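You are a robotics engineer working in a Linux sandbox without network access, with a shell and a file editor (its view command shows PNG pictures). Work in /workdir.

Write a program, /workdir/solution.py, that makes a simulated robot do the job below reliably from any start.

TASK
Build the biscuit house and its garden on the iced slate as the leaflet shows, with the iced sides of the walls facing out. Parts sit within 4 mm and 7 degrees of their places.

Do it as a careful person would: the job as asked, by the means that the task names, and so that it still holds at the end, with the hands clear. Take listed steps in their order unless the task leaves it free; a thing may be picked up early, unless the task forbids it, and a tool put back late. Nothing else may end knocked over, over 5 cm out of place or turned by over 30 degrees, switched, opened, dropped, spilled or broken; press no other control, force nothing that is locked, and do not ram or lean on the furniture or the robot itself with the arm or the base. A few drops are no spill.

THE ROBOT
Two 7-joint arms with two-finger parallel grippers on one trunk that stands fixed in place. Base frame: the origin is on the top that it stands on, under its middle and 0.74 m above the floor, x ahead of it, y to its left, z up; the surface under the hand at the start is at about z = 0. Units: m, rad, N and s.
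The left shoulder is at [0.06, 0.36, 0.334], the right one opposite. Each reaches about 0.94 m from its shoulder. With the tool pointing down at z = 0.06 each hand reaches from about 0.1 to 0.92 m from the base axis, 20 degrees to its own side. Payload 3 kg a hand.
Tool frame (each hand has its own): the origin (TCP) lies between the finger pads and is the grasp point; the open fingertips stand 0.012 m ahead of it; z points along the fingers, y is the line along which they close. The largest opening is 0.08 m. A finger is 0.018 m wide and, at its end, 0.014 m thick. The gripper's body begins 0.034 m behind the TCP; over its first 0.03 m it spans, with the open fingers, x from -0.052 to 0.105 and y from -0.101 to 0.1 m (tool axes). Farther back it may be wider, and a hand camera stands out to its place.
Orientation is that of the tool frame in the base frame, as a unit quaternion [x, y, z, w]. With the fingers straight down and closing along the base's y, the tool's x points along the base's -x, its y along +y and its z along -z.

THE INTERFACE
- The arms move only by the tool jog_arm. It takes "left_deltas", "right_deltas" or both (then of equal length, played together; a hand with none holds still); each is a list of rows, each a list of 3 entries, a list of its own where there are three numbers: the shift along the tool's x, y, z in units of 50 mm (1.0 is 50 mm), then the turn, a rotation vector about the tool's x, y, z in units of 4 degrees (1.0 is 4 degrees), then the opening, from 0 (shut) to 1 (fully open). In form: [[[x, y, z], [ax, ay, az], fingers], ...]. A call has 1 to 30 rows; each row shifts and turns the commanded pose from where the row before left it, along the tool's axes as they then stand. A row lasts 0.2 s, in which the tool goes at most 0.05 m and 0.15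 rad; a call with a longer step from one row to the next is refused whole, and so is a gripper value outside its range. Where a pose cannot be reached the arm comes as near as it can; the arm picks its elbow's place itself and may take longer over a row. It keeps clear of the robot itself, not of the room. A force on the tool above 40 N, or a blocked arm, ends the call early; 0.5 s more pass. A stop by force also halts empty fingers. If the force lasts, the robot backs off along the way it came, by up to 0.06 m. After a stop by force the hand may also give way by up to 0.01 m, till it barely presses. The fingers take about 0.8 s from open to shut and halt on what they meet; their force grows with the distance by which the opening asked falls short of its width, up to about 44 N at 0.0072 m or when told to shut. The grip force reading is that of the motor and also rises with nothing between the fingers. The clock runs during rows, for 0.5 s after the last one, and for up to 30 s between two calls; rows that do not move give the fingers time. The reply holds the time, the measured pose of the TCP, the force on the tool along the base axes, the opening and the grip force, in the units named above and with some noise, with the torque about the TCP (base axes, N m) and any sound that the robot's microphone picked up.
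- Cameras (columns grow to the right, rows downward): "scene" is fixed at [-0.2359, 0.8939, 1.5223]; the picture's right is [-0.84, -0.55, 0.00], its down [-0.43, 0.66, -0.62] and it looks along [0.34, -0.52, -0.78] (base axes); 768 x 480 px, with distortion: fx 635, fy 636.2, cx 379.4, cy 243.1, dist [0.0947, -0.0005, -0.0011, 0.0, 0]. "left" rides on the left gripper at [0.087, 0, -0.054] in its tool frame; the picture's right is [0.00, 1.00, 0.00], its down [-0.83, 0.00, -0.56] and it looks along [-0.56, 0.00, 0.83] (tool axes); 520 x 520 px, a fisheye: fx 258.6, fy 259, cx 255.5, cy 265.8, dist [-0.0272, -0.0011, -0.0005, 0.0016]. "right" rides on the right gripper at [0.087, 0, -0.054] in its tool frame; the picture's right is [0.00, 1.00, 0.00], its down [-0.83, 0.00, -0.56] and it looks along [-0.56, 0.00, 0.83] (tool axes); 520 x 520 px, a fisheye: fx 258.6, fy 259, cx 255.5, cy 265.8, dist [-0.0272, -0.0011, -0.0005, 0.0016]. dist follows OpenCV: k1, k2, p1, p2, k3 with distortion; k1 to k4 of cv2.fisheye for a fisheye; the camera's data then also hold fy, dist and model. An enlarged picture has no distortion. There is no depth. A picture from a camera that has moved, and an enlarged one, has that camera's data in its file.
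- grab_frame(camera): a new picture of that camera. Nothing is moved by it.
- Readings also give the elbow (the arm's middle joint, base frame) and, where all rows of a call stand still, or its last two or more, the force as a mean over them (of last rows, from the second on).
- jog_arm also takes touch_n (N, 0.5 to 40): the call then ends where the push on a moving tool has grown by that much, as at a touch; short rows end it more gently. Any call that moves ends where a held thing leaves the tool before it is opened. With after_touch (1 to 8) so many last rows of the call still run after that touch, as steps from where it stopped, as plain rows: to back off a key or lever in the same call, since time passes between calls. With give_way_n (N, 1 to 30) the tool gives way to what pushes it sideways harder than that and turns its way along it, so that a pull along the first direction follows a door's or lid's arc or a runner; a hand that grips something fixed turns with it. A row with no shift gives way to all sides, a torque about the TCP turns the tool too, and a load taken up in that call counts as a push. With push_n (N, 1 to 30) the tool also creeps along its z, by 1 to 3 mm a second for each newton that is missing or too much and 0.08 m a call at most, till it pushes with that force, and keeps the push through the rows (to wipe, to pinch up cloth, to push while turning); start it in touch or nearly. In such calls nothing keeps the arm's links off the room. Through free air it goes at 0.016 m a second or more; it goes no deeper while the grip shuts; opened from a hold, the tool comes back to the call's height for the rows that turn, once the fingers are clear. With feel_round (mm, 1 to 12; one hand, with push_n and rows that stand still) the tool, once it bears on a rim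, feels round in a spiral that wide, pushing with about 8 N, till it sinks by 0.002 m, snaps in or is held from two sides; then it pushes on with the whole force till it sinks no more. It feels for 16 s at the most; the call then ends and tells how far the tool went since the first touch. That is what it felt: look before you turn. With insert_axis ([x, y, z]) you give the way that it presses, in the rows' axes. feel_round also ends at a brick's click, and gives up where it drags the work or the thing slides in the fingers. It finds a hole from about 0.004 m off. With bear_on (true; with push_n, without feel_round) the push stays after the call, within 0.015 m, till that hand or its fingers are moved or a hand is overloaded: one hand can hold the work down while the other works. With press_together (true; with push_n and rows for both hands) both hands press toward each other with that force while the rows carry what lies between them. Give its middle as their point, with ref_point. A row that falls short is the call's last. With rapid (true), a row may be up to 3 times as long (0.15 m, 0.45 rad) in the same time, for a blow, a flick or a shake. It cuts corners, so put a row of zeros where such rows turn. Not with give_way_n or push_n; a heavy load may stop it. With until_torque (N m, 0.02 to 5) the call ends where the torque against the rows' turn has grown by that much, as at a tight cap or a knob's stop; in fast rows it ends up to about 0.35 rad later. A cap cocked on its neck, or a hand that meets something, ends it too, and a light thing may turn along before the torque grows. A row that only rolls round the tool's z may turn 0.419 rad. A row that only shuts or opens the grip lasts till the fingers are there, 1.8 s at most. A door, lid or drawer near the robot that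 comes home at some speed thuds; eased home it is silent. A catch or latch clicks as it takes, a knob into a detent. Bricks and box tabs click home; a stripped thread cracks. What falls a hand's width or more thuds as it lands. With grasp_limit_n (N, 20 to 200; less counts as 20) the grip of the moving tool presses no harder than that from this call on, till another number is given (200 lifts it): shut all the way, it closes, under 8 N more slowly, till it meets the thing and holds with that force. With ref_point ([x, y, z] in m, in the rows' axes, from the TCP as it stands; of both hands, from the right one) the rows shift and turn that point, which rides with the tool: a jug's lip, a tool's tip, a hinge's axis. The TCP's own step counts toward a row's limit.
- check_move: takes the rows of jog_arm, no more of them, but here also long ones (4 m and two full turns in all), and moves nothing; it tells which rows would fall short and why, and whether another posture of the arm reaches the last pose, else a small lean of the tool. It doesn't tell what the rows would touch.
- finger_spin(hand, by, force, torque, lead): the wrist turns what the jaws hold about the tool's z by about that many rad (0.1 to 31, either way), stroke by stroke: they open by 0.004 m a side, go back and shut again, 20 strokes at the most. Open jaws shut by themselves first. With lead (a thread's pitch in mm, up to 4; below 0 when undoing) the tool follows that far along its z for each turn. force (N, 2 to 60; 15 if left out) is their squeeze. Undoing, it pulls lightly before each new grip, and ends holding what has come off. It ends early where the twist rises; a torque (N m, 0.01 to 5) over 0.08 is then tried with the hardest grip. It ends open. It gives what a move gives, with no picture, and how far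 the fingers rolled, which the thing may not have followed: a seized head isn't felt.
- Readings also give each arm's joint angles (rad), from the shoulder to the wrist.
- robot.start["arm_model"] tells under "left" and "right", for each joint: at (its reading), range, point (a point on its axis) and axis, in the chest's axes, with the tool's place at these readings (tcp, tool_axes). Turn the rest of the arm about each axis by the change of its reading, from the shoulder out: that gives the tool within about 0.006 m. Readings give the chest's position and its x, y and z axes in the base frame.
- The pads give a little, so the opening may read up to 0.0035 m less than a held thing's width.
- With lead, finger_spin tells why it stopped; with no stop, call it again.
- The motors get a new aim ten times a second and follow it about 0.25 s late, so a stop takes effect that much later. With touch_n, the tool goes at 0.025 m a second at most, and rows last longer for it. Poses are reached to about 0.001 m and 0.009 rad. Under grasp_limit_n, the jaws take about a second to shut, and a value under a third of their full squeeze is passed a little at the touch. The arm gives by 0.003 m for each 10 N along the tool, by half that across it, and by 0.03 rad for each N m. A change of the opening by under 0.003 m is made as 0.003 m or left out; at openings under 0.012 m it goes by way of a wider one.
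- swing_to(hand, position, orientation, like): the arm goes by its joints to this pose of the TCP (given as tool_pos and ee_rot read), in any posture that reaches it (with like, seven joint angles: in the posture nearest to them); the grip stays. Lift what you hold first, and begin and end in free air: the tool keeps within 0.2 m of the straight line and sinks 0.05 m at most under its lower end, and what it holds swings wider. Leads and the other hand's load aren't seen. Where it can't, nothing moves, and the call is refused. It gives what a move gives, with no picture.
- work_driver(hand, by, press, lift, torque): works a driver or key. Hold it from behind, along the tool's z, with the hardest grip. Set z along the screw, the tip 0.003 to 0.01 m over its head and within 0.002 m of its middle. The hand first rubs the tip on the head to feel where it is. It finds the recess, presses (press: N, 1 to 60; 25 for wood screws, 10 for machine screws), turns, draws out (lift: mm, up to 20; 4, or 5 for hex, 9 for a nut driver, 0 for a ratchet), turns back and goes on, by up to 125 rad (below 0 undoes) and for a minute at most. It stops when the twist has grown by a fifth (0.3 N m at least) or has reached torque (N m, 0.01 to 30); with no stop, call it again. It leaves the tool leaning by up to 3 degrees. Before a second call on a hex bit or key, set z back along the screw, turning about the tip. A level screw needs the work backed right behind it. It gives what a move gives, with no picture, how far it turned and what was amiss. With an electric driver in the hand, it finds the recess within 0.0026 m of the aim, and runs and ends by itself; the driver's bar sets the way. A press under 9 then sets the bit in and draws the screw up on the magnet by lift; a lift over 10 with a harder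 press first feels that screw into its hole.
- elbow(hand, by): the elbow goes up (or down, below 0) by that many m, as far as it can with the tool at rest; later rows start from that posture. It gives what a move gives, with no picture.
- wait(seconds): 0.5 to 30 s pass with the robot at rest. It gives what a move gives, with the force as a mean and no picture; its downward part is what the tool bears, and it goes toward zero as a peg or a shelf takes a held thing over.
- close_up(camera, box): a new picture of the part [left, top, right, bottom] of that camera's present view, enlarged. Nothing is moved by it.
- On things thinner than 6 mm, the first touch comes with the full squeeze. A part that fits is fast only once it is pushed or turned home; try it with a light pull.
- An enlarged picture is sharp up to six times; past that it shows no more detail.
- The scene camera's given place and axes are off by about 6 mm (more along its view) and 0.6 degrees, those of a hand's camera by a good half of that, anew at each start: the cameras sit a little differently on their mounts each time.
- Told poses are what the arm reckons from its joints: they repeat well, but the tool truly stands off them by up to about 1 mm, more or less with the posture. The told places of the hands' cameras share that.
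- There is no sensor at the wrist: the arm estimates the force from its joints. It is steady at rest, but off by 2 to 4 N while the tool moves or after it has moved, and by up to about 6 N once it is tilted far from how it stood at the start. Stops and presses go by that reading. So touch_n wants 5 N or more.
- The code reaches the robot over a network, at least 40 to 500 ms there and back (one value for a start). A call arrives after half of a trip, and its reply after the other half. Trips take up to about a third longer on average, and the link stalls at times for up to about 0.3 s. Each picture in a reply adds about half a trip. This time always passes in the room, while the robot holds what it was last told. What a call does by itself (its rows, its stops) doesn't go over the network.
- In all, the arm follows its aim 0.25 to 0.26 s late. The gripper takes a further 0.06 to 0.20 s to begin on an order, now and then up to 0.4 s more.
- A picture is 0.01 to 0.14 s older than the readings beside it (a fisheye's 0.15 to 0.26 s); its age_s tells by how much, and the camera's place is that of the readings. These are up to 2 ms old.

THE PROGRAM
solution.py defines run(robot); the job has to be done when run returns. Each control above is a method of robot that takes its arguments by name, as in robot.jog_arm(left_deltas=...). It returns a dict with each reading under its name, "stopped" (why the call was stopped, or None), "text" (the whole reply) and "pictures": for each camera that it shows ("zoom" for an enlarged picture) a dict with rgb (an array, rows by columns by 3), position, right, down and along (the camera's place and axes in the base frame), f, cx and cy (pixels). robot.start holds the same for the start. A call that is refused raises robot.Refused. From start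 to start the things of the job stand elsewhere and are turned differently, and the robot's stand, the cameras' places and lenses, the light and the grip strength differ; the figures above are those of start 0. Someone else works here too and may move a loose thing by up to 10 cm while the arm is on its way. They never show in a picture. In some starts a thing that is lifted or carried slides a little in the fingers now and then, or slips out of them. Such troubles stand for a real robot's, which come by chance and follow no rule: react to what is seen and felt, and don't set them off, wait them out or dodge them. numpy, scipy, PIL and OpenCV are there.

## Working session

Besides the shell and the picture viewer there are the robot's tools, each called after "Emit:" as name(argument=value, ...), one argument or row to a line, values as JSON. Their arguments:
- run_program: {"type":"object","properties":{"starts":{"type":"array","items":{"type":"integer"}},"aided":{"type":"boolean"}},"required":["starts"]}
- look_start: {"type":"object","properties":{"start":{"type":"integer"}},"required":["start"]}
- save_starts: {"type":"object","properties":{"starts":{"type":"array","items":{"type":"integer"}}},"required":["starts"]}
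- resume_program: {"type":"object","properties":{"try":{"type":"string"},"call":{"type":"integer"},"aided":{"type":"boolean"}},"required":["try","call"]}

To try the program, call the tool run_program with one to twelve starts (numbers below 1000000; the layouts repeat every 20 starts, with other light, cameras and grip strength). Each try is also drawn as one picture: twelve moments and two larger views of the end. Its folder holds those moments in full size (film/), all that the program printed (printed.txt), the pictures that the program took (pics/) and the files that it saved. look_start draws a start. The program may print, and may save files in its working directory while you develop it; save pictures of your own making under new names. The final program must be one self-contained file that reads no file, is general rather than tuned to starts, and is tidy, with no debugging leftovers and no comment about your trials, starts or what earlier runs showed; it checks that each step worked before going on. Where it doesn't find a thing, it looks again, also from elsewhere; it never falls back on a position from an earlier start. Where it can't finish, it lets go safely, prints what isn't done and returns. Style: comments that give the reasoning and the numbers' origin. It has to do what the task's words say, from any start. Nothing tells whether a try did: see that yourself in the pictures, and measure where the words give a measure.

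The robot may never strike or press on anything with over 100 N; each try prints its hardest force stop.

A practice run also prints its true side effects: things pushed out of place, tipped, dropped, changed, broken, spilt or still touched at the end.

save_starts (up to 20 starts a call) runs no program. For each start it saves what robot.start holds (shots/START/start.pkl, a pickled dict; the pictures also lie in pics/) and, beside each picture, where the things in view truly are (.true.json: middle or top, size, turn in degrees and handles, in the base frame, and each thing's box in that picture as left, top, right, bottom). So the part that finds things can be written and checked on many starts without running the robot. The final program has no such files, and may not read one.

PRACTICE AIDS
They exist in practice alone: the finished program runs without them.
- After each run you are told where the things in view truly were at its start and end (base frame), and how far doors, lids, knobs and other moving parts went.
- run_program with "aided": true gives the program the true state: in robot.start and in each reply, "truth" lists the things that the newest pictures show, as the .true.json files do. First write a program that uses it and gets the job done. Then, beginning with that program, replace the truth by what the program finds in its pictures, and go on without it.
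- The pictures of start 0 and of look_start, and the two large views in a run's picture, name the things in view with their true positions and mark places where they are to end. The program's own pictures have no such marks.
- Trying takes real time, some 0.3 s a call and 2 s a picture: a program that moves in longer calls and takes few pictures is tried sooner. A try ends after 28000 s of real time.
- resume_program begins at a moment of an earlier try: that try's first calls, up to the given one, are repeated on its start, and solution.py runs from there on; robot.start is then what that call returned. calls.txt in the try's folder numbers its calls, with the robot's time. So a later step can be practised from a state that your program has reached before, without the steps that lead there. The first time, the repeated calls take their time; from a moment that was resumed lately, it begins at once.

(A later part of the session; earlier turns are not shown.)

View /workdir/pics/m.png

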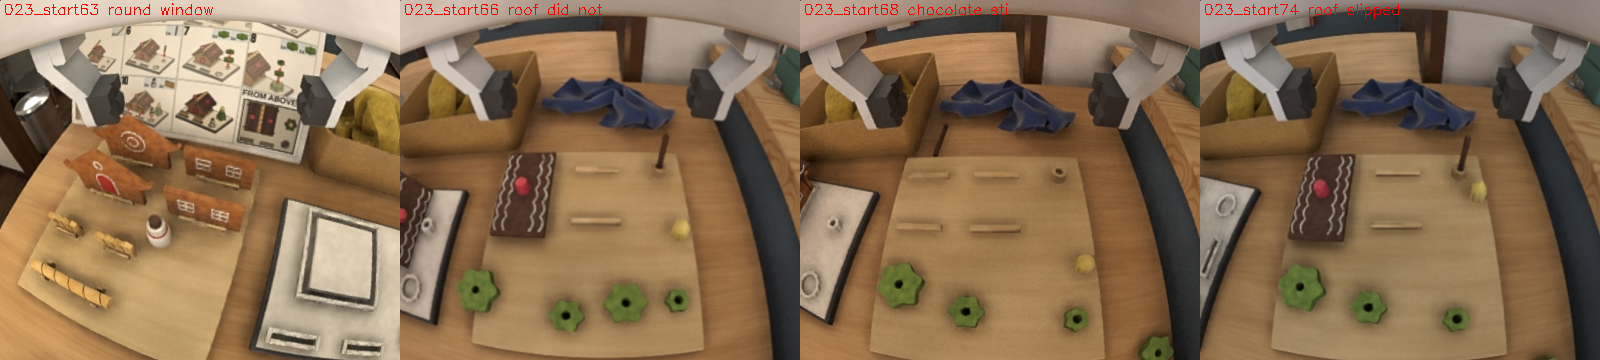

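```bash
cd /workdir && wc -l src/*.py && cat src/a_head.py src/b_shapes.py
```

```text
   103 src/a_head.py
   346 src/b_shapes.py
   132 src/c_kin.py
   142 src/d_view.py
   167 src/e_arm.py
   212 src/f_slate.py
   344 src/g_parts.py
   184 src/h_paths.py
   170 src/i_grasps.py
   287 src/j_looking.py
   409 src/k_building.py
  2496 total
"""Builds the biscuit house and its garden on the iced slate, in the leaflet's order.

The hand cameras are first calibrated on the slate. Every part is then found by its colour,
measured by fitting its outline, taken with a grasp that suits both its rack and its place,
measured again in the fingers together with the slate, and lowered under a force guard.
Lengths are in m, angles in rad, poses are 4x4 matrices in the base frame.
"""
import functools
import heapq
import itertools
import math
from math import pi, radians

import cv2
import numpy as np
from numpy.linalg import inv, norm
from scipy.ndimage import maximum_filter1d
from scipy.optimize import least_squares
from scipy.spatial.transform import Rotation

HANDS = ("left", "right")
OTHER = {"left": "right", "right": "left"}
X, Y, Z = np.eye(3)


class Trouble(Exception):
    """A step did not work; the caller looks again and retries, or gives the part up."""


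def note(*words):
    pass


keep = show = note


# ---------------------------------------------------------------- poses

def shift(x=0.0, y=0.0, z=0.0):
    T = np.eye(4)
    T[:3, 3] = x, y, z
    return T


def turn(rotvec):
    T = np.eye(4)
    T[:3, :3] = Rotation.from_rotvec(rotvec).as_matrix()
    return T


def planar(x, y, z, yaw=0.0):
    return shift(x, y, z) @ turn(yaw * Z)


def raised(pose, height):
    return shift(z=height) @ pose


def apply(T, points):
    return np.asarray(points, float) @ T[:3, :3].T + T[:3, 3]


def rotvec_of(T):
    return Rotation.from_matrix(T[:3, :3]).as_rotvec()


def yaw_of(T):
    return math.atan2(T[1, 0], T[0, 0])


def unit(v):
    return v / (norm(v, axis=-1, keepdims=True) + 1e-12)


def level(heading):
    return np.array([math.cos(heading), math.sin(heading), 0.0])


def tool_down(heading, lean=0.0):
    """Fingers down, the camera looking along `heading`; a lean above 0 tips the wrist that way."""
    return turn(heading * Z) @ turn((pi + lean) * Y)


def nudge(six):
    """The pose for a shift (first three numbers) and a rotation vector (last three)."""
    return shift(*six[:3]) @ turn(six[3:])


def blend(A, B, share):
    """The pose that lies so far on the straight way from A to B."""
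    T = A @ turn(share * rotvec_of(inv(A) @ B))
    T[:3, 3] += share * (B[:3, 3] - A[:3, 3])
    return T


def apart(A, B):
    """Distance and angle between two poses."""
    return norm(A[:3, 3] - B[:3, 3]), norm(rotvec_of(inv(A) @ B))


def is_within(errors, limits):
    return all(error < limit for error, limit in zip(errors, limits))


# ---------------------------------------------------------------- solids, for clearance and sight

class Solids:
    """Boxes and upright cylinders: a pose, half sizes and a flag for round ones each."""

    def __init__(self, poses=(), halves=(), rounds=()):
        self.poses = np.reshape(poses, (-1, 4, 4))
        self.halves = np.reshape(halves, (-1, 3))
        self.rounds = np.array(rounds, bool)

    def __add__(self, other):
        return Solids(np.r_[self.poses, other.poses], np.r_[self.halves, other.halves],
                      np.r_[self.rounds, other.rounds])

    def at(self, T):
        return Solids(T @ self.poses, self.halves, self.rounds)

    def grown(self, by):
        return Solids(self.poses, self.halves + by, self.rounds)

    def only(self, keep):
        return Solids(self.poses[keep], self.halves[keep], self.rounds[keep])

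    def near(self, point, reach):
        return self.only(self.distances(point[None])[:, 0] < reach)

    def beyond(self, point, reach):
        return self.only(self.distances(point[None])[:, 0] >= reach)

    def above(self, height):
        """The solids that reach higher than this."""
        return self.only(self.poses[:, 2, 3] + (np.abs(self.poses[:, 2, :3]) * self.halves).sum(1) > height)

    def _local(self, points):
        return (points - self.poses[:, None, :3, 3]) @ self.poses[:, :3, :3]

    def distances(self, points):
        """Signed distance of every point (columns) from every solid (rows)."""
        local = np.abs(self._local(points))
        local[self.rounds, :, 0] = np.hypot(local[self.rounds, :, 0], local[self.rounds, :, 1])
        local[self.rounds, :, 1] = 0
        over = local - self.halves[:, None]
        x, y, z = over[..., 0], over[..., 1], over[..., 2]
        out = np.sqrt(np.maximum(x, 0) ** 2 + np.maximum(y, 0) ** 2 + np.maximum(z, 0) ** 2)
        return out + np.minimum(np.maximum(np.maximum(x, y), z), 0)

    def distance(self, points):
        flat = np.reshape(points, (-1, 3))
        return self.distances(flat).min(0, initial=1.0).reshape(np.shape(points)[:-1])

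    def hide(self, eye, points, grow=0.001):
        """Which points are hidden from the eye (slab test; the last 2 mm of a ray don't count)."""
        start = self._local(eye[None])
        step = self._local(points - 0.002 * unit(points - eye)) - start + 1e-12
        half = self.halves[:, None] + grow
        a, b = (-half - start) / step, (half - start) / step
        enter, leave = np.minimum(a, b).max(2), np.maximum(a, b).min(2)
        return ((enter < leave) & (enter < 1) & (leave > 0)).any(0)

    def skin(self, spacing):
        """Points all over the solids' faces."""
        out = []
        for T, half, is_round in zip(self.poses, self.halves, self.rounds):
            axes = [np.linspace(-1, 1, int(2 * h / spacing) + 2) for h in half]
            grid = np.stack(np.meshgrid(*axes), -1).reshape(-1, 3)
            grid = grid[np.abs(grid).max(1) > 0.999]
            if is_round:
                grid[:, :2] /= np.maximum(norm(grid[:, :2], axis=1, keepdims=True), 1)
            out.append(apply(T, grid * half))
        return np.concatenate(out)


def box(x, y, z, is_round=False):
    """A box from its ranges; a single number r stands for -r to r."""
    spans = np.array([(-s, s) if np.isscalar(s) else sorted(s) for s in (x, y, z)], float)
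    return Solids([shift(*spans.mean(1))], [np.diff(spans)[:, 0] / 2], [is_round])


def post(radius, z):
    return box(radius, radius, z, True)


def union(solids):
    return sum(solids, Solids())


# The hand in its tool frame, measured on one hand with the other's camera. It lies within the
# robot's data (body from 0.034 behind the TCP, x -0.052 to 0.105, y +-0.101).
PALM = box(0.024, 0.101, (-0.034, -0.055)) + box(0.031, 0.102, (-0.055, -0.100))
HAND_BODY = union([
    PALM,
    box((-0.053, -0.024), 0.019, (-0.042, -0.084)),                             # box on its back
    box((0.074, 0.110), 0.016, (-0.046, -0.084)),                               # camera
    box((0.030, 0.075), 0.010, (-0.066, -0.100)),                               # camera stalk
    box(0.046, 0.095, (-0.100, -0.150))])                                       # flange
PAD_MIDDLE, PAD_END = 0.0035, 0.012     # the pads run from -0.005 to 0.012 along the tool
MAX_GAP = 0.08


def fingers(gap):
    """Both fingers: a pad 16 mm thick, then a shank that slants outwards."""
    steps = [(0.009, 0.0, 0.016, (-0.005, PAD_END)), (0.010, 0.008, 0.022, (-0.014, -0.005)),
             (0.011, 0.011, 0.027, (-0.034, -0.014))]
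    return union(box(x, (side * (gap / 2 + a), side * (gap / 2 + b)), z)
                 for side in (1, -1) for x, a, b, z in steps)


@functools.cache
def finger_skin(gap, spacing=0.004):
    return fingers(gap).skin(spacing)


BODY_SKIN = HAND_BODY.skin(0.009)
COARSE_BODY_SKIN = HAND_BODY.skin(0.035)


# ---------------------------------------------------------------- the parts

class Mesh:
    """Lofts (stacks of anticlockwise rings) with points along their edges, to predict outlines."""

    def __init__(self, lofts, spacing=0.002):
        self.faces = []
        for rings in map(np.array, lofts):
            self.faces += [rings[0][::-1], rings[-1]]
            for low, high in zip(rings, rings[1:]):
                self.faces += [np.array([low[i - 1], low[i], high[i], high[i - 1]])
                               for i in range(len(low))]
        edges = {}
        for face in self.faces:
            normal = unit(np.cross(face, np.roll(face, -1, 0)).sum(0))
            for a, b in zip(face, np.roll(face, -1, 0)):
                edges.setdefault(tuple(sorted([tuple(a), tuple(b)])), []).append(normal)
        rows = []
        for (a, b), normals in edges.items():
            a, b = np.array(a), np.array(b)
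            n = max(1, round(norm(b - a) / spacing))
            rows += [[a + (b - a) * (i + 0.5) / n, unit(b - a), *normals] for i in range(n)]
        self.points, self.tangents, self.normals_a, self.normals_b = np.swapaxes(rows, 0, 1)


def lathe(profile, section=(1.0,) * 24):
    """Rings for (radius, height) pairs; `section` scales the radius round the circle."""
    angles = np.arange(len(section)) * 2 * pi / len(section)
    ring = np.c_[np.cos(angles) * section, np.sin(angles) * section, 0 * angles]
    return [r * ring + z * Z for r, z in profile]


def slab(right_half, thickness):
    """An upright biscuit from the right half of its outline (x, z)."""
    outline = list(right_half) + [(-x, z) for x, z in reversed(right_half) if x > 0]
    return [[(x, y, z) for x, z in outline] for y in (thickness / 2, -thickness / 2)]


class Kind:
    """What is known of one sort of part. Its frame has the origin under its middle and z up;
    the icing of a wall or gable is on its -y side.

    grips: (frame between the pads, width there, cost). turns: the angles about its z that leave it
    looking the same. leans: those of the tool, in degrees, that suit it. rack: what holds it on its
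    board, so high above that as `rest` says; a part without one may lie about anywhere. pinches: for
    a part that 20 N would dent, by how much the opening falls short of its width, try by try.
    """

    def __init__(self, name, colours, lofts, solids, grips, turns, leans, rack=None, rest=0.0, pinches=()):
        self.name, self.colours, self.mesh, self.solids = name, colours, Mesh(lofts), solids
        self.grips, self.turns, self.leans, self.pinches = grips, turns, np.radians(leans), pinches
        self.is_loose, self.is_round = rack is None, len(turns) > 6
        self.rack, self.rest = rack or Solids(), rest
        self.skin = solids.skin(0.012)
        self.middle = (self.mesh.points.max(0) + self.mesh.points.min(0)) / 2
        self.radius = norm(self.mesh.points - self.middle, axis=1).max()
        # It is looked for near its top, where neighbours hide least of it.
        self.slice = 0.008 if self.is_loose else 0.8 * self.mesh.points[:, 2].max()


def around(n):
    return np.arange(n) * 2 * pi / n


def grips(headings, height, width, x=0.0, cost=0.0):
    return [(planar(x, 0, height, heading), width, cost + 10 * abs(x)) for heading in headings]


def rails(half_length):
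    return box(half_length, 0.009, (0, 0.008))


# All sizes below were read off close-ups from several sides, to about 0.3 mm.
ROOF_PITCH = radians(35)
GABLE_OUTLINE = [(0.050, 0), (0.050, 0.036), (0.065, 0.0445), (0.0695, 0.051), (0.0655, 0.0545),
                 (0.0605, 0.048), (0.003, 0.088)]
GABLE_SOLIDS = union([box(0.050, 0.003, (0, 0.055)), box(0.0695, 0.003, (0.040, 0.0545))] + [
    box((0, side * 0.069), 0.003, (-0.030, 0)).at(shift(z=0.089) @ turn(side * ROOF_PITCH * Y))
    for side in (1, -1)])
FENCE_OUTLINE = [(0.025, 0)] + [(0.025 - 0.00625 * i, 0.032 if i % 2 else 0.027) for i in range(5)]
STAR_SECTION = (1.0, 0.925, 0.832, 0.795, 0.832, 0.925) * 6     # every 10 degrees, a point on +x
TIP_SECTION = (0.855, 0.875, 0.95, 1.0, 0.95, 0.875) * 8        # a valley on +x
STAR_THICKNESS = 0.011
ALONG_X = turn(pi / 2 * Y)
WIDE_LEANS, SMALL_LEANS = range(-30, 60, 10), range(-30, 40, 10)
# The pads press with 2 to 4 N for each mm. At about 3 N the jaws may snap shut with their full force,
# so a grip stays well under that (the first two tries only centre the part) or goes straight past it.
LIGHT_PINCH, FIRM_PINCH = (-0.0015, -0.0005, 0.0005), (0.0027,)


def gable(name):
    return Kind(name, "biscuit", [slab(GABLE_OUTLINE, 0.006)], GABLE_SOLIDS,
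                grips(around(2), 0.078, 0.006), [0.0], SMALL_LEANS, rails(0.03))


def star(name, radius):
    # It is best taken across two valleys, where flat pads centre it; else it may turn in the grip.
    askew = [a for i, a in enumerate(around(24)) if i % 4]
    return Kind(name, "green", [lathe([(radius, 0), (radius, STAR_THICKNESS)], STAR_SECTION)],
                post(0.92 * radius, (0, STAR_THICKNESS)),
                grips(around(6), 0.0105, 1.73 * radius) + grips(askew, 0.0105, 1.97 * radius, cost=2.0),
                around(6), WIDE_LEANS)


def roll_grips(x, cost=0.0):
    # Where the palm lacks room, the hand is tilted round the roll.
    return [(shift(x, 0, 0.007) @ turn(tilt * X) @ planar(0, 0, 0.005, heading), 0.014, cost + 2 * abs(tilt))
            for tilt in np.radians([0, -10, 10]) for heading in around(2)]


DOOR_GABLE, WINDOW_GABLE = gable("door gable"), gable("round window gable")
WALL = Kind("wall", "biscuit", [slab([(0.046, 0), (0.046, 0.052)], 0.006)], box(0.046, 0.003, (0, 0.052)),
            [g for x in (0, -0.015, 0.015) for g in grips(around(2), 0.046, 0.006, x)], [0.0], SMALL_LEANS,
            rails(0.03))
ROOF = Kind("roof", "chocolate",
            [[[(0.035, -0.065, z), (0.035, 0.065, z), (-0.035, 0.065, z), (-0.035, -0.065, z)]
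              for z in (0, 0.006)]],
            box(0.035, 0.065, (0, 0.006)) + post(0.009, (0.006, 0.026)),
            grips(around(8), 0.017, 0.0172), around(2), (-30, -15, 0, 15, 30),
            box(0.035, 0.065, (-0.008, 0)), rest=0.008, pinches=FIRM_PINCH)
# Points and tangents of the four scalloped lines of icing on a roof, which show better than its edges.
ROOF_PIPING = np.swapaxes([[(side * (x + 0.004 * math.sin(a % pi)), 0.02 * a / pi, 0.0065),
                            unit(np.array([side * 0.004 * math.cos(a % pi), 0.02 / pi, 0]))]
                           for side in (1, -1) for x in (0.016, 0.028) for a in np.arange(-23.5, 24) * pi / 8], 0, 1)
ROLL_RESTS = 0.04       # it lies on two rests, so far from its middle
ROLL = Kind("wafer roll", "wafer",
            [[apply(shift(z=0.007) @ ALONG_X, r) for r in lathe([(0.007, -0.06), (0.007, 0.06)])]],
            post(0.007, (-0.06, 0.06)).at(shift(z=0.007) @ ALONG_X),
            [g for x in (0, -0.012, 0.012, -0.024, 0.024) for g in roll_grips(x, 3500 * x * x)], around(2), WIDE_LEANS,
            union(box(0.004, 0.013, (-0.007, 0.005)).at(shift(x)) for x in (-ROLL_RESTS, ROLL_RESTS)),
            rest=0.007, pinches=LIGHT_PINCH)
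STICK = Kind("chocolate stick", "chocolate", [lathe([(0.004, 0), (0.004, 0.071), (0.003, 0.072)])],
             post(0.004, (0, 0.072)), grips(around(12), 0.058, 0.008), around(12), SMALL_LEANS,
             post(0.011, (0, 0.015)))
STARS = [star("large star", 0.0285), star("medium star", 0.02375), star("small star", 0.019),
         star("tiny star", 0.01425)]
# The tip has eight ribs and, like a star, sits best with a valley towards each pad. Beside a board's
# edge the fingers may have to take it higher up, where they hold less of it.
TIP = Kind("meringue tip", "meringue",
           [lathe([(0.011, 0), (0.011, 0.017)], TIP_SECTION) + lathe([(0.010, 0.0171), (0.001, 0.033)], (1.0,) * 48)],
           post(0.010, (0, 0.020)) + post(0.006, (0.020, 0.033)),
           [g for height, cost in ((0.0105, 0.0), (0.015, 0.7), (0.020, 2.5))
            for askew, width in ((0, 0.019), (-1, 0.020), (1, 0.020), (2, 0.0205))
            for g in grips(around(8) + askew * pi / 16, height, width, cost=cost + 3 * abs(askew))],
           around(16), WIDE_LEANS, pinches=LIGHT_PINCH)
SNOWMAN = Kind("snowman", "sugar red chocolate",
               [lathe([(0.0135, 0), (0.0135, 0.018), (0.011, 0.023), (0.010, 0.026), (0.010, 0.0365),
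                       (0.0078, 0.040), (0.007, 0.0401), (0.006, 0.048)])],
               post(0.0135, (0, 0.024)) + post(0.010, (0.024, 0.040)) + post(0.007, (0.040, 0.048)),
               grips(around(12), 0.035, 0.020), around(12), WIDE_LEANS)
# A fence is taken by its ends, askew where room is short: across its faces the palm would meet the roof.
FENCE = Kind("fence", "wafer", [slab(FENCE_OUTLINE, 0.006)], box(0.025, 0.003, (0, 0.032)),
             [g for a in np.radians([0, -10, 10, -20, 20]) for height in (0.0235, 0.028)
              for g in grips(around(2) + pi / 2 + a, height, 0.050, cost=5 * abs(a) + 100 * (height - 0.0235))],
             around(2), range(-30, 35, 5), rails(0.018))

# The slate's frame: origin under its middle, x along its long side, the fences on its -y side.
SLATE_HALF, SLATE_TOP = (0.130, 0.100), 0.012
ICING_HALF, ICING_TOP = (0.1253, 0.0954), 0.015
SEAT = 0.016        # the floor of the grooves and sockets
HOUSE, FLOOR_HALF, RAIL_TOP = (-0.042, 0.026), (0.0429, 0.0465), 0.025
SOCKET, SOCKET_TOP, SOCKET_BORE = (0.090, 0.030), 0.028, 0.0042
RING, RING_TOP, RING_BORE = (0.085, -0.062), 0.021, 0.0142
FENCE_SLOTS, FENCE_SLOT_HALF, FENCE_RAIL_TOP = [(-0.088, -0.080), (0.004, -0.080)], (0.0253, 0.0032), 0.023
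SLATE_SOLIDS = union([box(*SLATE_HALF, (0, ICING_TOP)),
                      box(0.056, 0.059, (ICING_TOP, RAIL_TOP)).at(shift(*HOUSE)),
                      post(0.011, (ICING_TOP, SOCKET_TOP)).at(shift(*SOCKET)),
                      post(0.019, (ICING_TOP, RING_TOP)).at(shift(*RING))]
                     + [box(0.031, 0.009, (ICING_TOP, FENCE_RAIL_TOP)).at(shift(*s)) for s in FENCE_SLOTS])
BOARD_HALF, BOARD_TOP = (0.140, 0.130), 0.010


HOVER = 0.012       # a held part is measured so far above the mouth of its place
STICK_TOP = SEAT + 0.072


class Place:
    """Where a part belongs on the slate, and its way there: it is measured at the first pose,
    lined up 3 mm over the mouth, which lies `depth` above its seat, and let go `drop` above that."""

    def __init__(self, kind, pose, depth, drop=0.0):
        self.kind, self.pose = kind, pose
        self.part, self.is_done = None, False       # what sits there, and whether it sits well enough
        self.way = [raised(pose, height) for height in (depth + HOVER, depth + 0.003, drop)]
        self.is_slot = abs(pose[2, 3] - SEAT) < 1e-6
        self.is_in_tree = math.dist(pose[:2, 3], SOCKET) < 1e-6
        self.failures = []      # the arms and grasps with which it could not be filled
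        self.mendings = self.drags = 0


def wall_place(house, side):
    # A wall has only 0.5 mm of play between the gables, whose edges are 60 mm high there. So it
    # goes down between them askew, which leaves 3 mm, and is straightened over its groove.
    place = Place(WALL, house @ planar(side * 0.0466, 0, 0, side * pi / 2), RAIL_TOP - SEAT)
    askew = house @ planar(side * 0.028, 0, 0, side * pi / 2 + radians(23))
    place.way[:1] = [raised(askew, 0.095), raised(askew, 0.020)]
    return place


def roof_place(house, side):
    # A roof's lower edge rests in the corner of the gables' hooks, which are 8 mm high. It comes
    # down 3 mm uphill of them, and is let go 1 mm from them and 1 mm above the gables.
    slope = house @ shift(side * 0.0605, 0, 0.048) @ turn(side * ROOF_PITCH * Y)
    place = Place(ROOF, slope @ shift(-side * 0.035), 0)
    place.way = [place.pose @ shift(-side * uphill, 0, above)
                 for uphill, above in ((0.003, 0.018), (0.003, 0.004), (0.001, 0.001))]
    return place


def tree_place(kind, tier):
    # The palm, 48 mm above a held star's underside, must stay 4 mm over the stick's top:
    # the lowest stars slide down the rest by themselves.
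    seat = SOCKET_TOP + tier * STAR_THICKNESS
    return Place(kind, shift(*SOCKET, seat), STICK_TOP - seat, max(0.0007, STICK_TOP - 0.044 - seat))


def leaflet():
    """The places in the order of the leaflet's steps 2 to 10 (step 1 is the slate itself)."""
    house, groove = shift(*HOUSE, SEAT), RAIL_TOP - SEAT
    return [[Place(WINDOW_GABLE, house @ planar(0, 0.0501, 0, pi), groove),
             Place(DOOR_GABLE, house @ planar(0, -0.0501, 0), groove)],
            [wall_place(house, side) for side in (1, -1)],
            [roof_place(house, side) for side in (1, -1)],
            # The roll lies in the notch between the roofs; the fingertips must stay above them.
            [Place(ROLL, house @ planar(0, 0, 0.0888, pi / 2), 0.005, 0.003)],
            [Place(STICK, shift(*SOCKET, SEAT), SOCKET_TOP - SEAT)],
            *([tree_place(kind, tier)] for tier, kind in enumerate(STARS + [TIP])),
            [Place(FENCE, shift(*slot, SEAT), FENCE_RAIL_TOP - SEAT) for slot in FENCE_SLOTS]
            + [Place(SNOWMAN, shift(*RING, SEAT), RING_TOP - SEAT)]]
```

```bash
cd /workdir && cat src/k_building.py
```

```text
# ---------------------------------------------------------------- building

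TOLERANCE = 0.0032, radians(5.5)    # the task's 4 mm and 7 degrees, less what measuring may be off by
SEATED = 0.003, radians(4)          # a part is let go only this near the end of its way
MENDABLE = 0.008, radians(31)       # a part this near its place is set right without lifting it out
# After a jam the aim is varied by about half the play of a groove, along the slate's axes.
RETRIES = [(0, 0), (0, 0), (0.0007, 0.0007), (-0.0007, -0.0007)]
AWKWARD = 4.5       # the cost of a plan with several clearances near their least
SPARE_MOVES = 24    # for staging, mending and mishaps; more than a good run ever needs


def deviation(kind, pose, goal):
    """How far a part's middle is from where it should be, and by what angle it is turned from that."""
    length = norm(apply(pose, kind.middle) - apply(goal, kind.middle))
    if kind.is_round:
        return length, math.acos(min(1.0, pose[:3, 2] @ goal[:3, 2]))
    return length, min(apart(pose, goal @ turn(angle * Z))[1] for angle in kind.turns)


class Builder:
    def __init__(self, robot):
        by_hand = {}
        for hand in HANDS:
            by_hand[hand] = Arm(hand, robot, by_hand)
        self.arms = list(by_hand.values())
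        self.scene = Scene(self.arms)
        self.pilot = Pilot(self.scene)
        self.lookout = Lookout(self.arms, self.pilot)
        self.steps = leaflet()
        self.places = [place for step in self.steps for place in step]
        self.mishaps = Trouble, robot.Refused
        self.taken_from = None      # for the part in a hand: the arm's postures, its pose and the grasp then
        self.pinched_at = []        # where the fingers have closed since they last let go of something
        self.must_review = self.must_survey = False

    def holder(self):
        return next((arm for arm in self.arms if arm.load), None)

    def prepare(self):
        self.lookout.survey(self.places, [view for arm in self.arms for view in self.lookout.calibrate(arm)])

    def build(self):
        """Fills the places in their order. What is built is measured again after a step of several
        parts and before any mending; after a mishap the other parts are looked for anew, too."""
        for _ in range(len(self.places) + SPARE_MOVES):
            try:
                if self.must_review:
                    self.review()
                empty = [place for place in self.places if not place.part]
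                if self.must_survey and empty and not self.holder():
                    self.lookout.survey(empty)
                    self.must_survey = False
                place = next((place for place in self.places if not place.is_done), None)
                if not place:
                    return
                self.fill(place)
                step = next(step for step in self.steps if place in step)
                self.must_review = place.part and (not place.is_done or len(step) > 1 and place is step[-1])
            except self.mishaps as mishap:
                print("Looking again: %s." % mishap)
                note("TROUBLE", mishap)
                self.must_review = self.must_survey = True

    def errors(self, part, place):
        return deviation(part.kind, part.pose, self.scene.slate @ place.pose)

    def plan(self, part, way, failures=()):
        return plan_move(self.scene, self.arms, part, [self.scene.slate @ pose for pose in way], failures)

    def fill(self, place):
        """Makes one move towards filling this place."""
        holder = self.holder()
        parts = [holder.load] if holder else [part for part in self.scene.parts if not part.place]
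        parts = [part for part in parts if part.kind is place.kind]
        if holder and (place.part or not parts or len(place.failures) % 2 == 0):
            return self.put_back()      # a second failure calls for a new grasp
        if place.part:
            return self.mend(place.part, place)
        if not parts:
            raise Trouble("no %s was found" % place.kind.name)
        for part in parts:
            if not holder and is_within(self.errors(part, place), MENDABLE):
                return self.judge(part, place)
        plans = [(plan, part) for part in parts if (plan := self.plan(part, place.way, place.failures))]
        plan, part = min(plans, key=lambda choice: choice[0].cost, default=(None, parts[0]))
        if not holder and (not plan or plan.cost > AWKWARD) and self.ease(part, place, plan):
            return
        if not plan:
            if not holder:
                raise Trouble("no grasp suits the %s" % place.kind.name)
            return self.put_back()
        note("PLAN", part.kind.name, plan.arm.hand, round(plan.cost, 2), show(plan.grasp))
        if holder or self.grip(plan, part):
            place.failures.append((plan.arm, plan.grasp))       # it counts as one until it has worked
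            self.carry(plan)
            self.put(plan, place, place.way)
            place.failures.pop()

    def mend(self, part, place):
        """Takes a part that sits a little off, lifts it by 2 mm and sets it right."""
        way = [raised(place.pose, 0.002)] * 2 + [place.pose]
        plan = self.plan(part, way)
        note("MEND", part.kind.name, np.round(self.errors(part, place), 4), plan and (plan.arm.hand, round(plan.cost, 2), show(plan.grasp)))
        place.mendings += 1 if plan else 2
        if not plan:
            self.judge(part, place)
        elif self.grip(plan, part):
            self.put(plan, place, way)

    def ease(self, part, place, awkward_plan):
        """Prepares a part that no grasp brings to its place, or only an awkward one: it is set down
        elsewhere, a neighbour is taken out of the way, or it is drawn into the open. Tells whether
        one of these was tried."""
        scene = self.scene

        def is_easier():
            plan = self.plan(part, place.way)
            return plan and (not awkward_plan or plan.cost < awkward_plan.cost - 1)

        if part.kind is ROLL and self.draw_out(part, is_easier) or not awkward_plan and self.stage(part, is_easier):
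            return True
        neighbours = sorted((p for p in scene.parts if p.kind.is_loose and not p.place and p is not part
                             and norm(p.middle - part.middle) < 0.15 + part.kind.radius),
                            key=lambda p: norm(p.middle - part.middle))
        for neighbour in neighbours:
            scene.parts.remove(neighbour)
            is_in_the_way = is_easier()
            scene.parts.append(neighbour)
            if is_in_the_way and self.stage(neighbour, is_easier):
                return True
        place.drags += 1
        if part.kind in STARS and place.drags <= (3 if awkward_plan else 6) and self.drag(part):
            return True
        # It may take more than one neighbour to make room.
        return not awkward_plan and any(self.stage(p, lambda: norm(p.middle - part.middle) > 0.2) for p in neighbours)

    def stage(self, part, is_helpful):
        """Moves a part to a free spot, upright or as it lies, if there is one where that helps."""
        scene, kind, start = self.scene, part.kind, part.pose
        lowest = apply(start, kind.mesh.points)[:, 2].min()
        stances = [np.eye(4)] * (kind.is_loose or kind in (ROOF, ROLL))
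        stances += [turn(a * Z) @ shift(*-start[:3, 3]) @ raised(start, start[2, 3] - lowest)
                    for a in around(6) if kind.is_round and not part.is_upright]
        for spot, stance in itertools.product(scene.free_spots(part)[:4], stances):
            stop = shift(*spot) @ stance
            plan = self.plan(part, [inv(scene.slate) @ raised(stop, height) for height in (0.015, 0.006, 0.001)])
            scene.lay(part, stop)
            helps, part.pose = plan and plan.cost < AWKWARD and is_helpful(), start
            if helps:
                note("STAGE", kind.name, plan.arm.hand, round(plan.cost, 2), np.round(spot, 3), show(plan.grasp))
                if self.grip(plan, part):
                    self.lift(plan.arm)
                    self.set_down(plan.putting, plan.arm.kinematics.forward(plan.putting[-1])[0][0])
                return True
        return False

    def draw_out(self, part, is_helpful):
        """Draws the roll along its rests by an end, if that helps: a light pinch there would not carry it.
        Once past the farther rest, it tips down to the board by about 6 degrees."""
        scene, start = self.scene, part.pose
        is_on_rests = part.is_upright and start[2, 3] - scene.floor(part.middle) > ROLL.rest / 2
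        for length in (0.055, -0.055, 0.032, -0.032):
            stop = shift(*length * level(yaw_of(start))) @ start
            way = [raised(pose, 0.001) for pose in (start, blend(start, stop, 0.5), stop)]
            plan = plan_move(scene, self.arms, part, way, grips=roll_grips(math.copysign(0.055, length)))
            tipped = turn(is_on_rests * np.sign(length * (abs(length) - ROLL_RESTS)) * radians(6) * Y)
            scene.lay(part, stop @ tipped)
            helps, part.pose = plan and is_helpful(), start
            if helps:
                note("DRAW", plan.arm.hand, round(plan.cost, 2), length, show(plan.grasp))
                if self.grip(plan, part):
                    arm = plan.arm
                    arm.move(*(pose @ inv(start) @ arm.pose for pose in way), pace=SLOW, guard=2 * GUARD)
                    scene.lay(part, raised(arm.pose @ inv(arm.grasp), -0.002) @ tipped)
                    scene.parts.append(part)
                    self.let_go(arm, plan.opening)
                return True
        return False

    def drag(self, part):
        """Draws a star into the open with one fingertip; tells whether there was a way to try that."""
        plan, step = plan_drag(self.scene, self.arms, part)
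        if not plan:
            return False
        note("DRAG", part.kind.name, plan.arm.hand, round(plan.cost, 2), step.round(3), show(part.pose @ plan.grasp))
        arm = plan.arm
        self.approach(plan, part, raised(part.pose @ plan.grasp, APPROACH))
        tool = part.pose @ plan.grasp
        self.descend(arm, raised(tool, 0.008), part)
        arm.move(raised(tool, -0.004), pace=CREEP, guard=GUARD)
        note(" touch", show(inv(shift(*tool[:3, 3])) @ shift(*arm.pose[:3, 3])))
        pressed = raised(arm.pose, -0.0012)     # about 5 N, by the arm's give
        arm.move(pressed, shift(*step) @ pressed, pace=SLOW, guard=3 * GUARD)
        part.pose = shift(*arm.pose[:2, 3] - pressed[:2, 3]) @ part.pose
        arm.move(raised(arm.pose, APPROACH))
        self.must_survey = True
        return True

    def approach(self, plan, part, tool, pinches=()):
        """Brings the hand to this pose over the part, and measures the part from there."""
        is_there = self.pilot.visit(plan.arm, plan.taking)
        if is_there and pinches:
            plan.arm.set_exactly(pinches[-1] + round(plan.opening - pinches[-1], 3))
        else:
            plan.arm.opening = plan.opening
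        if not (is_there and (plan.arm.move(tool) or plan.arm.move(tool, pace=SLOW, guard=GUARD))):
            self.scene.dead_ends.append((plan.arm, tool))
            raise Trouble("the way to the %s is blocked" % part.kind.name)
        if not self.lookout.confirm(plan.arm, part):
            raise Trouble("the %s is no longer where it was seen" % part.kind.name)

    def descend(self, arm, tool, part):
        """The last of the way to a part. The force reading may jump by itself, but not twice at one spot."""
        if not any(arm.move(tool, pace=SLOW, guard=GUARD) or apart(arm.pose, tool)[0] < 0.002 for _ in range(2)):
            self.scene.dead_ends.append((arm, tool))
            arm.move(backed_off(arm.pose, APPROACH))
            raise Trouble("the hand met something on its way to the %s" % part.kind.name)

    def grip(self, plan, part):
        """Closes the fingers on the part. Gives False if it lies so differently that the plan is void."""
        arm, planned, name = plan.arm, part.pose, part.kind.name
        # Each pinch that has left the part lying here makes the next one deeper.
        deeper = 0.0003 * sum(norm(spot - part.middle) < 0.005 for spot in self.pinched_at)
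        pinches = [plan.width - short - deeper for short in part.kind.pinches]
        self.approach(plan, part, backed_off(part.pose @ plan.grasp, APPROACH), pinches)
        tool = part.pose @ plan.grasp
        if part.kind in (STICK, SNOWMAN) and part.is_upright:       # its own turn doesn't matter
            tool = shift(*part.pose[:3, 3] - planned[:3, 3]) @ planned @ plan.grasp
        solids = self.scene.solids(without=part).grown(-0.001)      # measuring again shifts it by about that
        if not is_within(apart(tool, planned @ plan.grasp), (0.006, radians(8))) \
                or np.isinf(crowding([tool], arm.opening, solids, part.solids)):
            return False
        arm.move(backed_off(tool, 0.025))
        arm.settle(backed_off(tool, 0.025), 0.0007)
        self.descend(arm, tool, part)
        arm.pinch(pinches or [0])
        note(" grip", round(arm.gap, 4), plan.width, show(inv(tool) @ arm.pose))
        if not 0.8 * plan.width - 0.003 < arm.gap < plan.width + 0.004:
            self.let_go(arm, plan.opening)
            raise Trouble("the fingers did not get hold of the %s" % name)
        arm.load, arm.grasp, arm.hold = part, inv(part.pose) @ arm.pose, (arm.gap, arm.squeeze)
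        self.taken_from = plan.taking, part.pose, arm.grasp
        self.pinched_at.append(part.middle)
        self.scene.parts.remove(part)
        if part.place:
            part.place.part, part.place = None, None
        return True

    def lift(self, arm):
        """Draws the part slowly out of its rack, and takes it up to the top of the hand's way down."""
        top = arm.kinematics.forward(self.taken_from[0][0])[0][0]
        if arm.pose[2, 3] < top[2, 3] - 0.025:
            arm.move(raised(arm.pose, 0.02), pace=SLOW)
            arm.move(raised(arm.pose, top[2, 3] - arm.pose[2, 3]))

    def carry(self, plan):
        self.lift(plan.arm)
        if not self.pilot.visit(plan.arm, plan.putting):
            raise Trouble("the way to the slate is blocked")

    def let_go(self, arm, opening):
        arm.load, self.pinched_at = None, []
        arm.set_fingers(max(opening, 0.016))
        arm.move(backed_off(arm.pose, 0.025), pace=SLOW)
        arm.move(backed_off(arm.pose, APPROACH - 0.025))

    def put_back(self):
        """Returns the part in the hand to where it was taken. The hand finds its old pose more exactly
        than a picture tells the grasp, so that only counts where the part has clearly slid."""
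        postures, pose, grasp = self.taken_from
        if not is_within(apart(grasp, self.holder().grasp), (0.004, radians(4))):
            grasp = self.holder().grasp
        self.set_down(postures, raised(pose @ grasp, 0.001))

    def set_down(self, postures, tool):
        """Sets the part in the hand down on the bench, or into its rack, at this pose of the tool."""
        arm = self.holder()
        part = arm.load
        note("SET DOWN", part.kind.name)
        if not self.pilot.visit(arm, postures):
            raise Trouble("the way to the bench is blocked")
        arm.move(raised(tool, 0.025))
        arm.settle(raised(tool, 0.025))
        if not arm.move(tool, pace=CREEP, guard=GUARD) and not part.kind.is_loose:
            arm.feel_in()
        self.scene.lay(part, arm.pose @ inv(arm.grasp))
        self.scene.parts.append(part)
        self.let_go(arm, arm.gap + 2 * RELEASE_ROOM + 0.002)

    def put(self, plan, place, way):
        """Lowers the part in the hand along this way, lets it go at its end and looks at it there."""
        arm, part, scene = plan.arm, plan.arm.load, self.scene
        kind = part.kind
        planned = arm.kinematics.forward(plan.putting[-1])[0][0]

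        def tool_at(pose):
            return min((scene.slate @ pose @ turn(angle * Z) @ arm.grasp for angle in kind.turns),
                       key=lambda tool: apart(tool, planned)[1])

        def is_at(pose, limits):
            return is_within(apart(arm.pose, tool_at(pose)), limits)

        def bring(*poses, pace=SLOW):
            """A part that sits far otherwise than planned would take the hand among the other things."""
            if not is_within(apart(tool_at(end), planned), (0.025, radians(20))) \
                    or np.isinf(crowding([backed_off(tool_at(end), 0.002)], arm.gap + 0.002, scene.solids())):
                raise Trouble("the %s has shifted in the fingers" % kind.name)
            return arm.move(*map(tool_at, poses), pace=pace, guard=None if pace == FAST else GUARD)

        *upper, hover, mouth, end = way
        self.lookout.post_watcher(arm, Part(kind, scene.slate @ place.pose), np.r_[[arm.joints], plan.putting])
        self.lookout.gauge(arm, is_known=False)
        if arm.pose[2, 3] > tool_at(way[0])[2, 3] + 0.02 and not bring(raised(way[0], 0.015), pace=FAST):
            raise Trouble("the way down to the slate is blocked")
        for pose in upper:
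            bring(pose)
        for offset in RETRIES:
            for _ in range(3):
                bring(hover)
                views = self.lookout.gauge(arm)
                if is_at(hover, (0.002, radians(2))):
                    break
            aim = shift(*offset) @ self.stick_offset(place, views)
            bring(aim @ mouth)
            arm.settle(tool_at(aim @ mouth))
            bring(aim @ blend(mouth, end, min(1, 0.010 / apart(mouth, end)[0])), end, pace=CREEP)
            if place.is_slot and arm.pose[2, 3] > tool_at(end)[2, 3] + 0.003:
                arm.feel_in()
            self.lookout.gauge(arm)
            note(" seated", kind.name, show(inv(tool_at(end) @ inv(arm.grasp)) @ part.pose))
            if is_within(deviation(kind, part.pose, scene.slate @ end), SEATED):
                break
            arm.move(raised(arm.pose, mouth[2, 3] - (inv(scene.slate) @ part.pose)[2, 3]), pace=SLOW)
        else:
            raise Trouble("the %s does not go into its place" % kind.name)
        if not place.is_slot and not is_at(end, (0.001, radians(1.5))):
            arm.move(tool_at(end), pace=CREEP, guard=GUARD)
        part.pose = scene.slate @ place.pose @ inv(end) @ inv(scene.slate) @ arm.pose @ inv(arm.grasp)
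        scene.parts.append(part)
        self.let_go(arm, arm.gap + 2 * RELEASE_ROOM + 0.002)
        if not self.lookout.inspect(arm, part, place):
            raise Trouble("the %s did not stay in its place" % kind.name)
        self.judge(part, place)

    def stick_offset(self, place, views):
        """For a part of the tree: how far the stick's top leans off the socket, in the slate's frame."""
        stick = self.scene.trunk()
        if not (stick and place.is_in_tree):
            return np.eye(4)
        solids = self.scene.part_solids(stick) + self.holder().load.solids + SLATE_SOLIDS.at(self.scene.slate)
        upright = self.scene.slate @ shift(*SOCKET, SEAT)
        pose, agreed = refine(STICK, upright, views, [0.0003, 0.0003, 0.0003, 0.03, 0.03, 1e-6], solids,
                              frame=upright @ shift(z=0.006))
        keep("stick", STICK, pose, views, solids)
        top = apply(inv(upright) @ pose, (STICK_TOP - SEAT) * Z)
        note(" stick", round(agreed, 2), (1000 * top).round(1))
        return shift(*top[:2])

    def judge(self, part, place):
        """Counts a place as done if its part sits well, or if it sits near and mending has been tried enough."""
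        errors = self.errors(part, place)
        place.part, part.place = (part, place) if is_within(errors, MENDABLE) else (None, None)
        place.is_done = is_within(errors, MENDABLE if place.mendings > 1 else TOLERANCE)
        note(" JUDGE", part.kind.name, show(inv(self.scene.slate @ place.pose) @ part.pose), np.round(errors, 4), place.is_done)

    def review(self):
        """Measures all that is built from several sides, and opens the places again where it is amiss.
        Walls under a roof and the lower parts of the tree can't be seen, but they can't have been
        moved either."""
        if self.holder():
            self.pilot.go(self.holder(), PARKING[0])
        views = self.lookout.slate_views()
        built = [place for place in self.places if place.part]
        for i, place in enumerate(built):
            if any(p.is_in_tree and place.is_in_tree or (p.kind, place.kind) == (ROOF, WALL) for p in built[i + 1:]):
                continue
            if self.lookout.remeasure(place.part, place, views):
                self.judge(place.part, place)
            else:
                self.scene.parts.remove(place.part)
                place.part, place.is_done, self.must_survey = None, False, True
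        self.must_review = False

    def finish(self):
        """Lets go of what is still held, takes the hands away and tells what is amiss."""
        try:
            if self.holder():
                self.put_back()
            for arm in self.arms:
                self.pilot.go(arm, PARKING[0])
        except self.mishaps as mishap:
            print("While clearing away: %s." % mishap)
        for place in self.places:
            if not place.part:
                print("Not done: the %s is not in its place." % place.kind.name)
            elif not is_within(errors := self.errors(place.part, place), TOLERANCE):
                print("In doubt: the %s seems %.1f mm and %.0f degrees off."
                      % (place.kind.name, 1000 * errors[0], math.degrees(errors[1])))


def run(robot):
    builder = Builder(robot)
    try:
        builder.prepare()
        builder.build()
    except builder.mishaps as mishap:
        print("Stopped: %s." % mishap)
    builder.finish()
```

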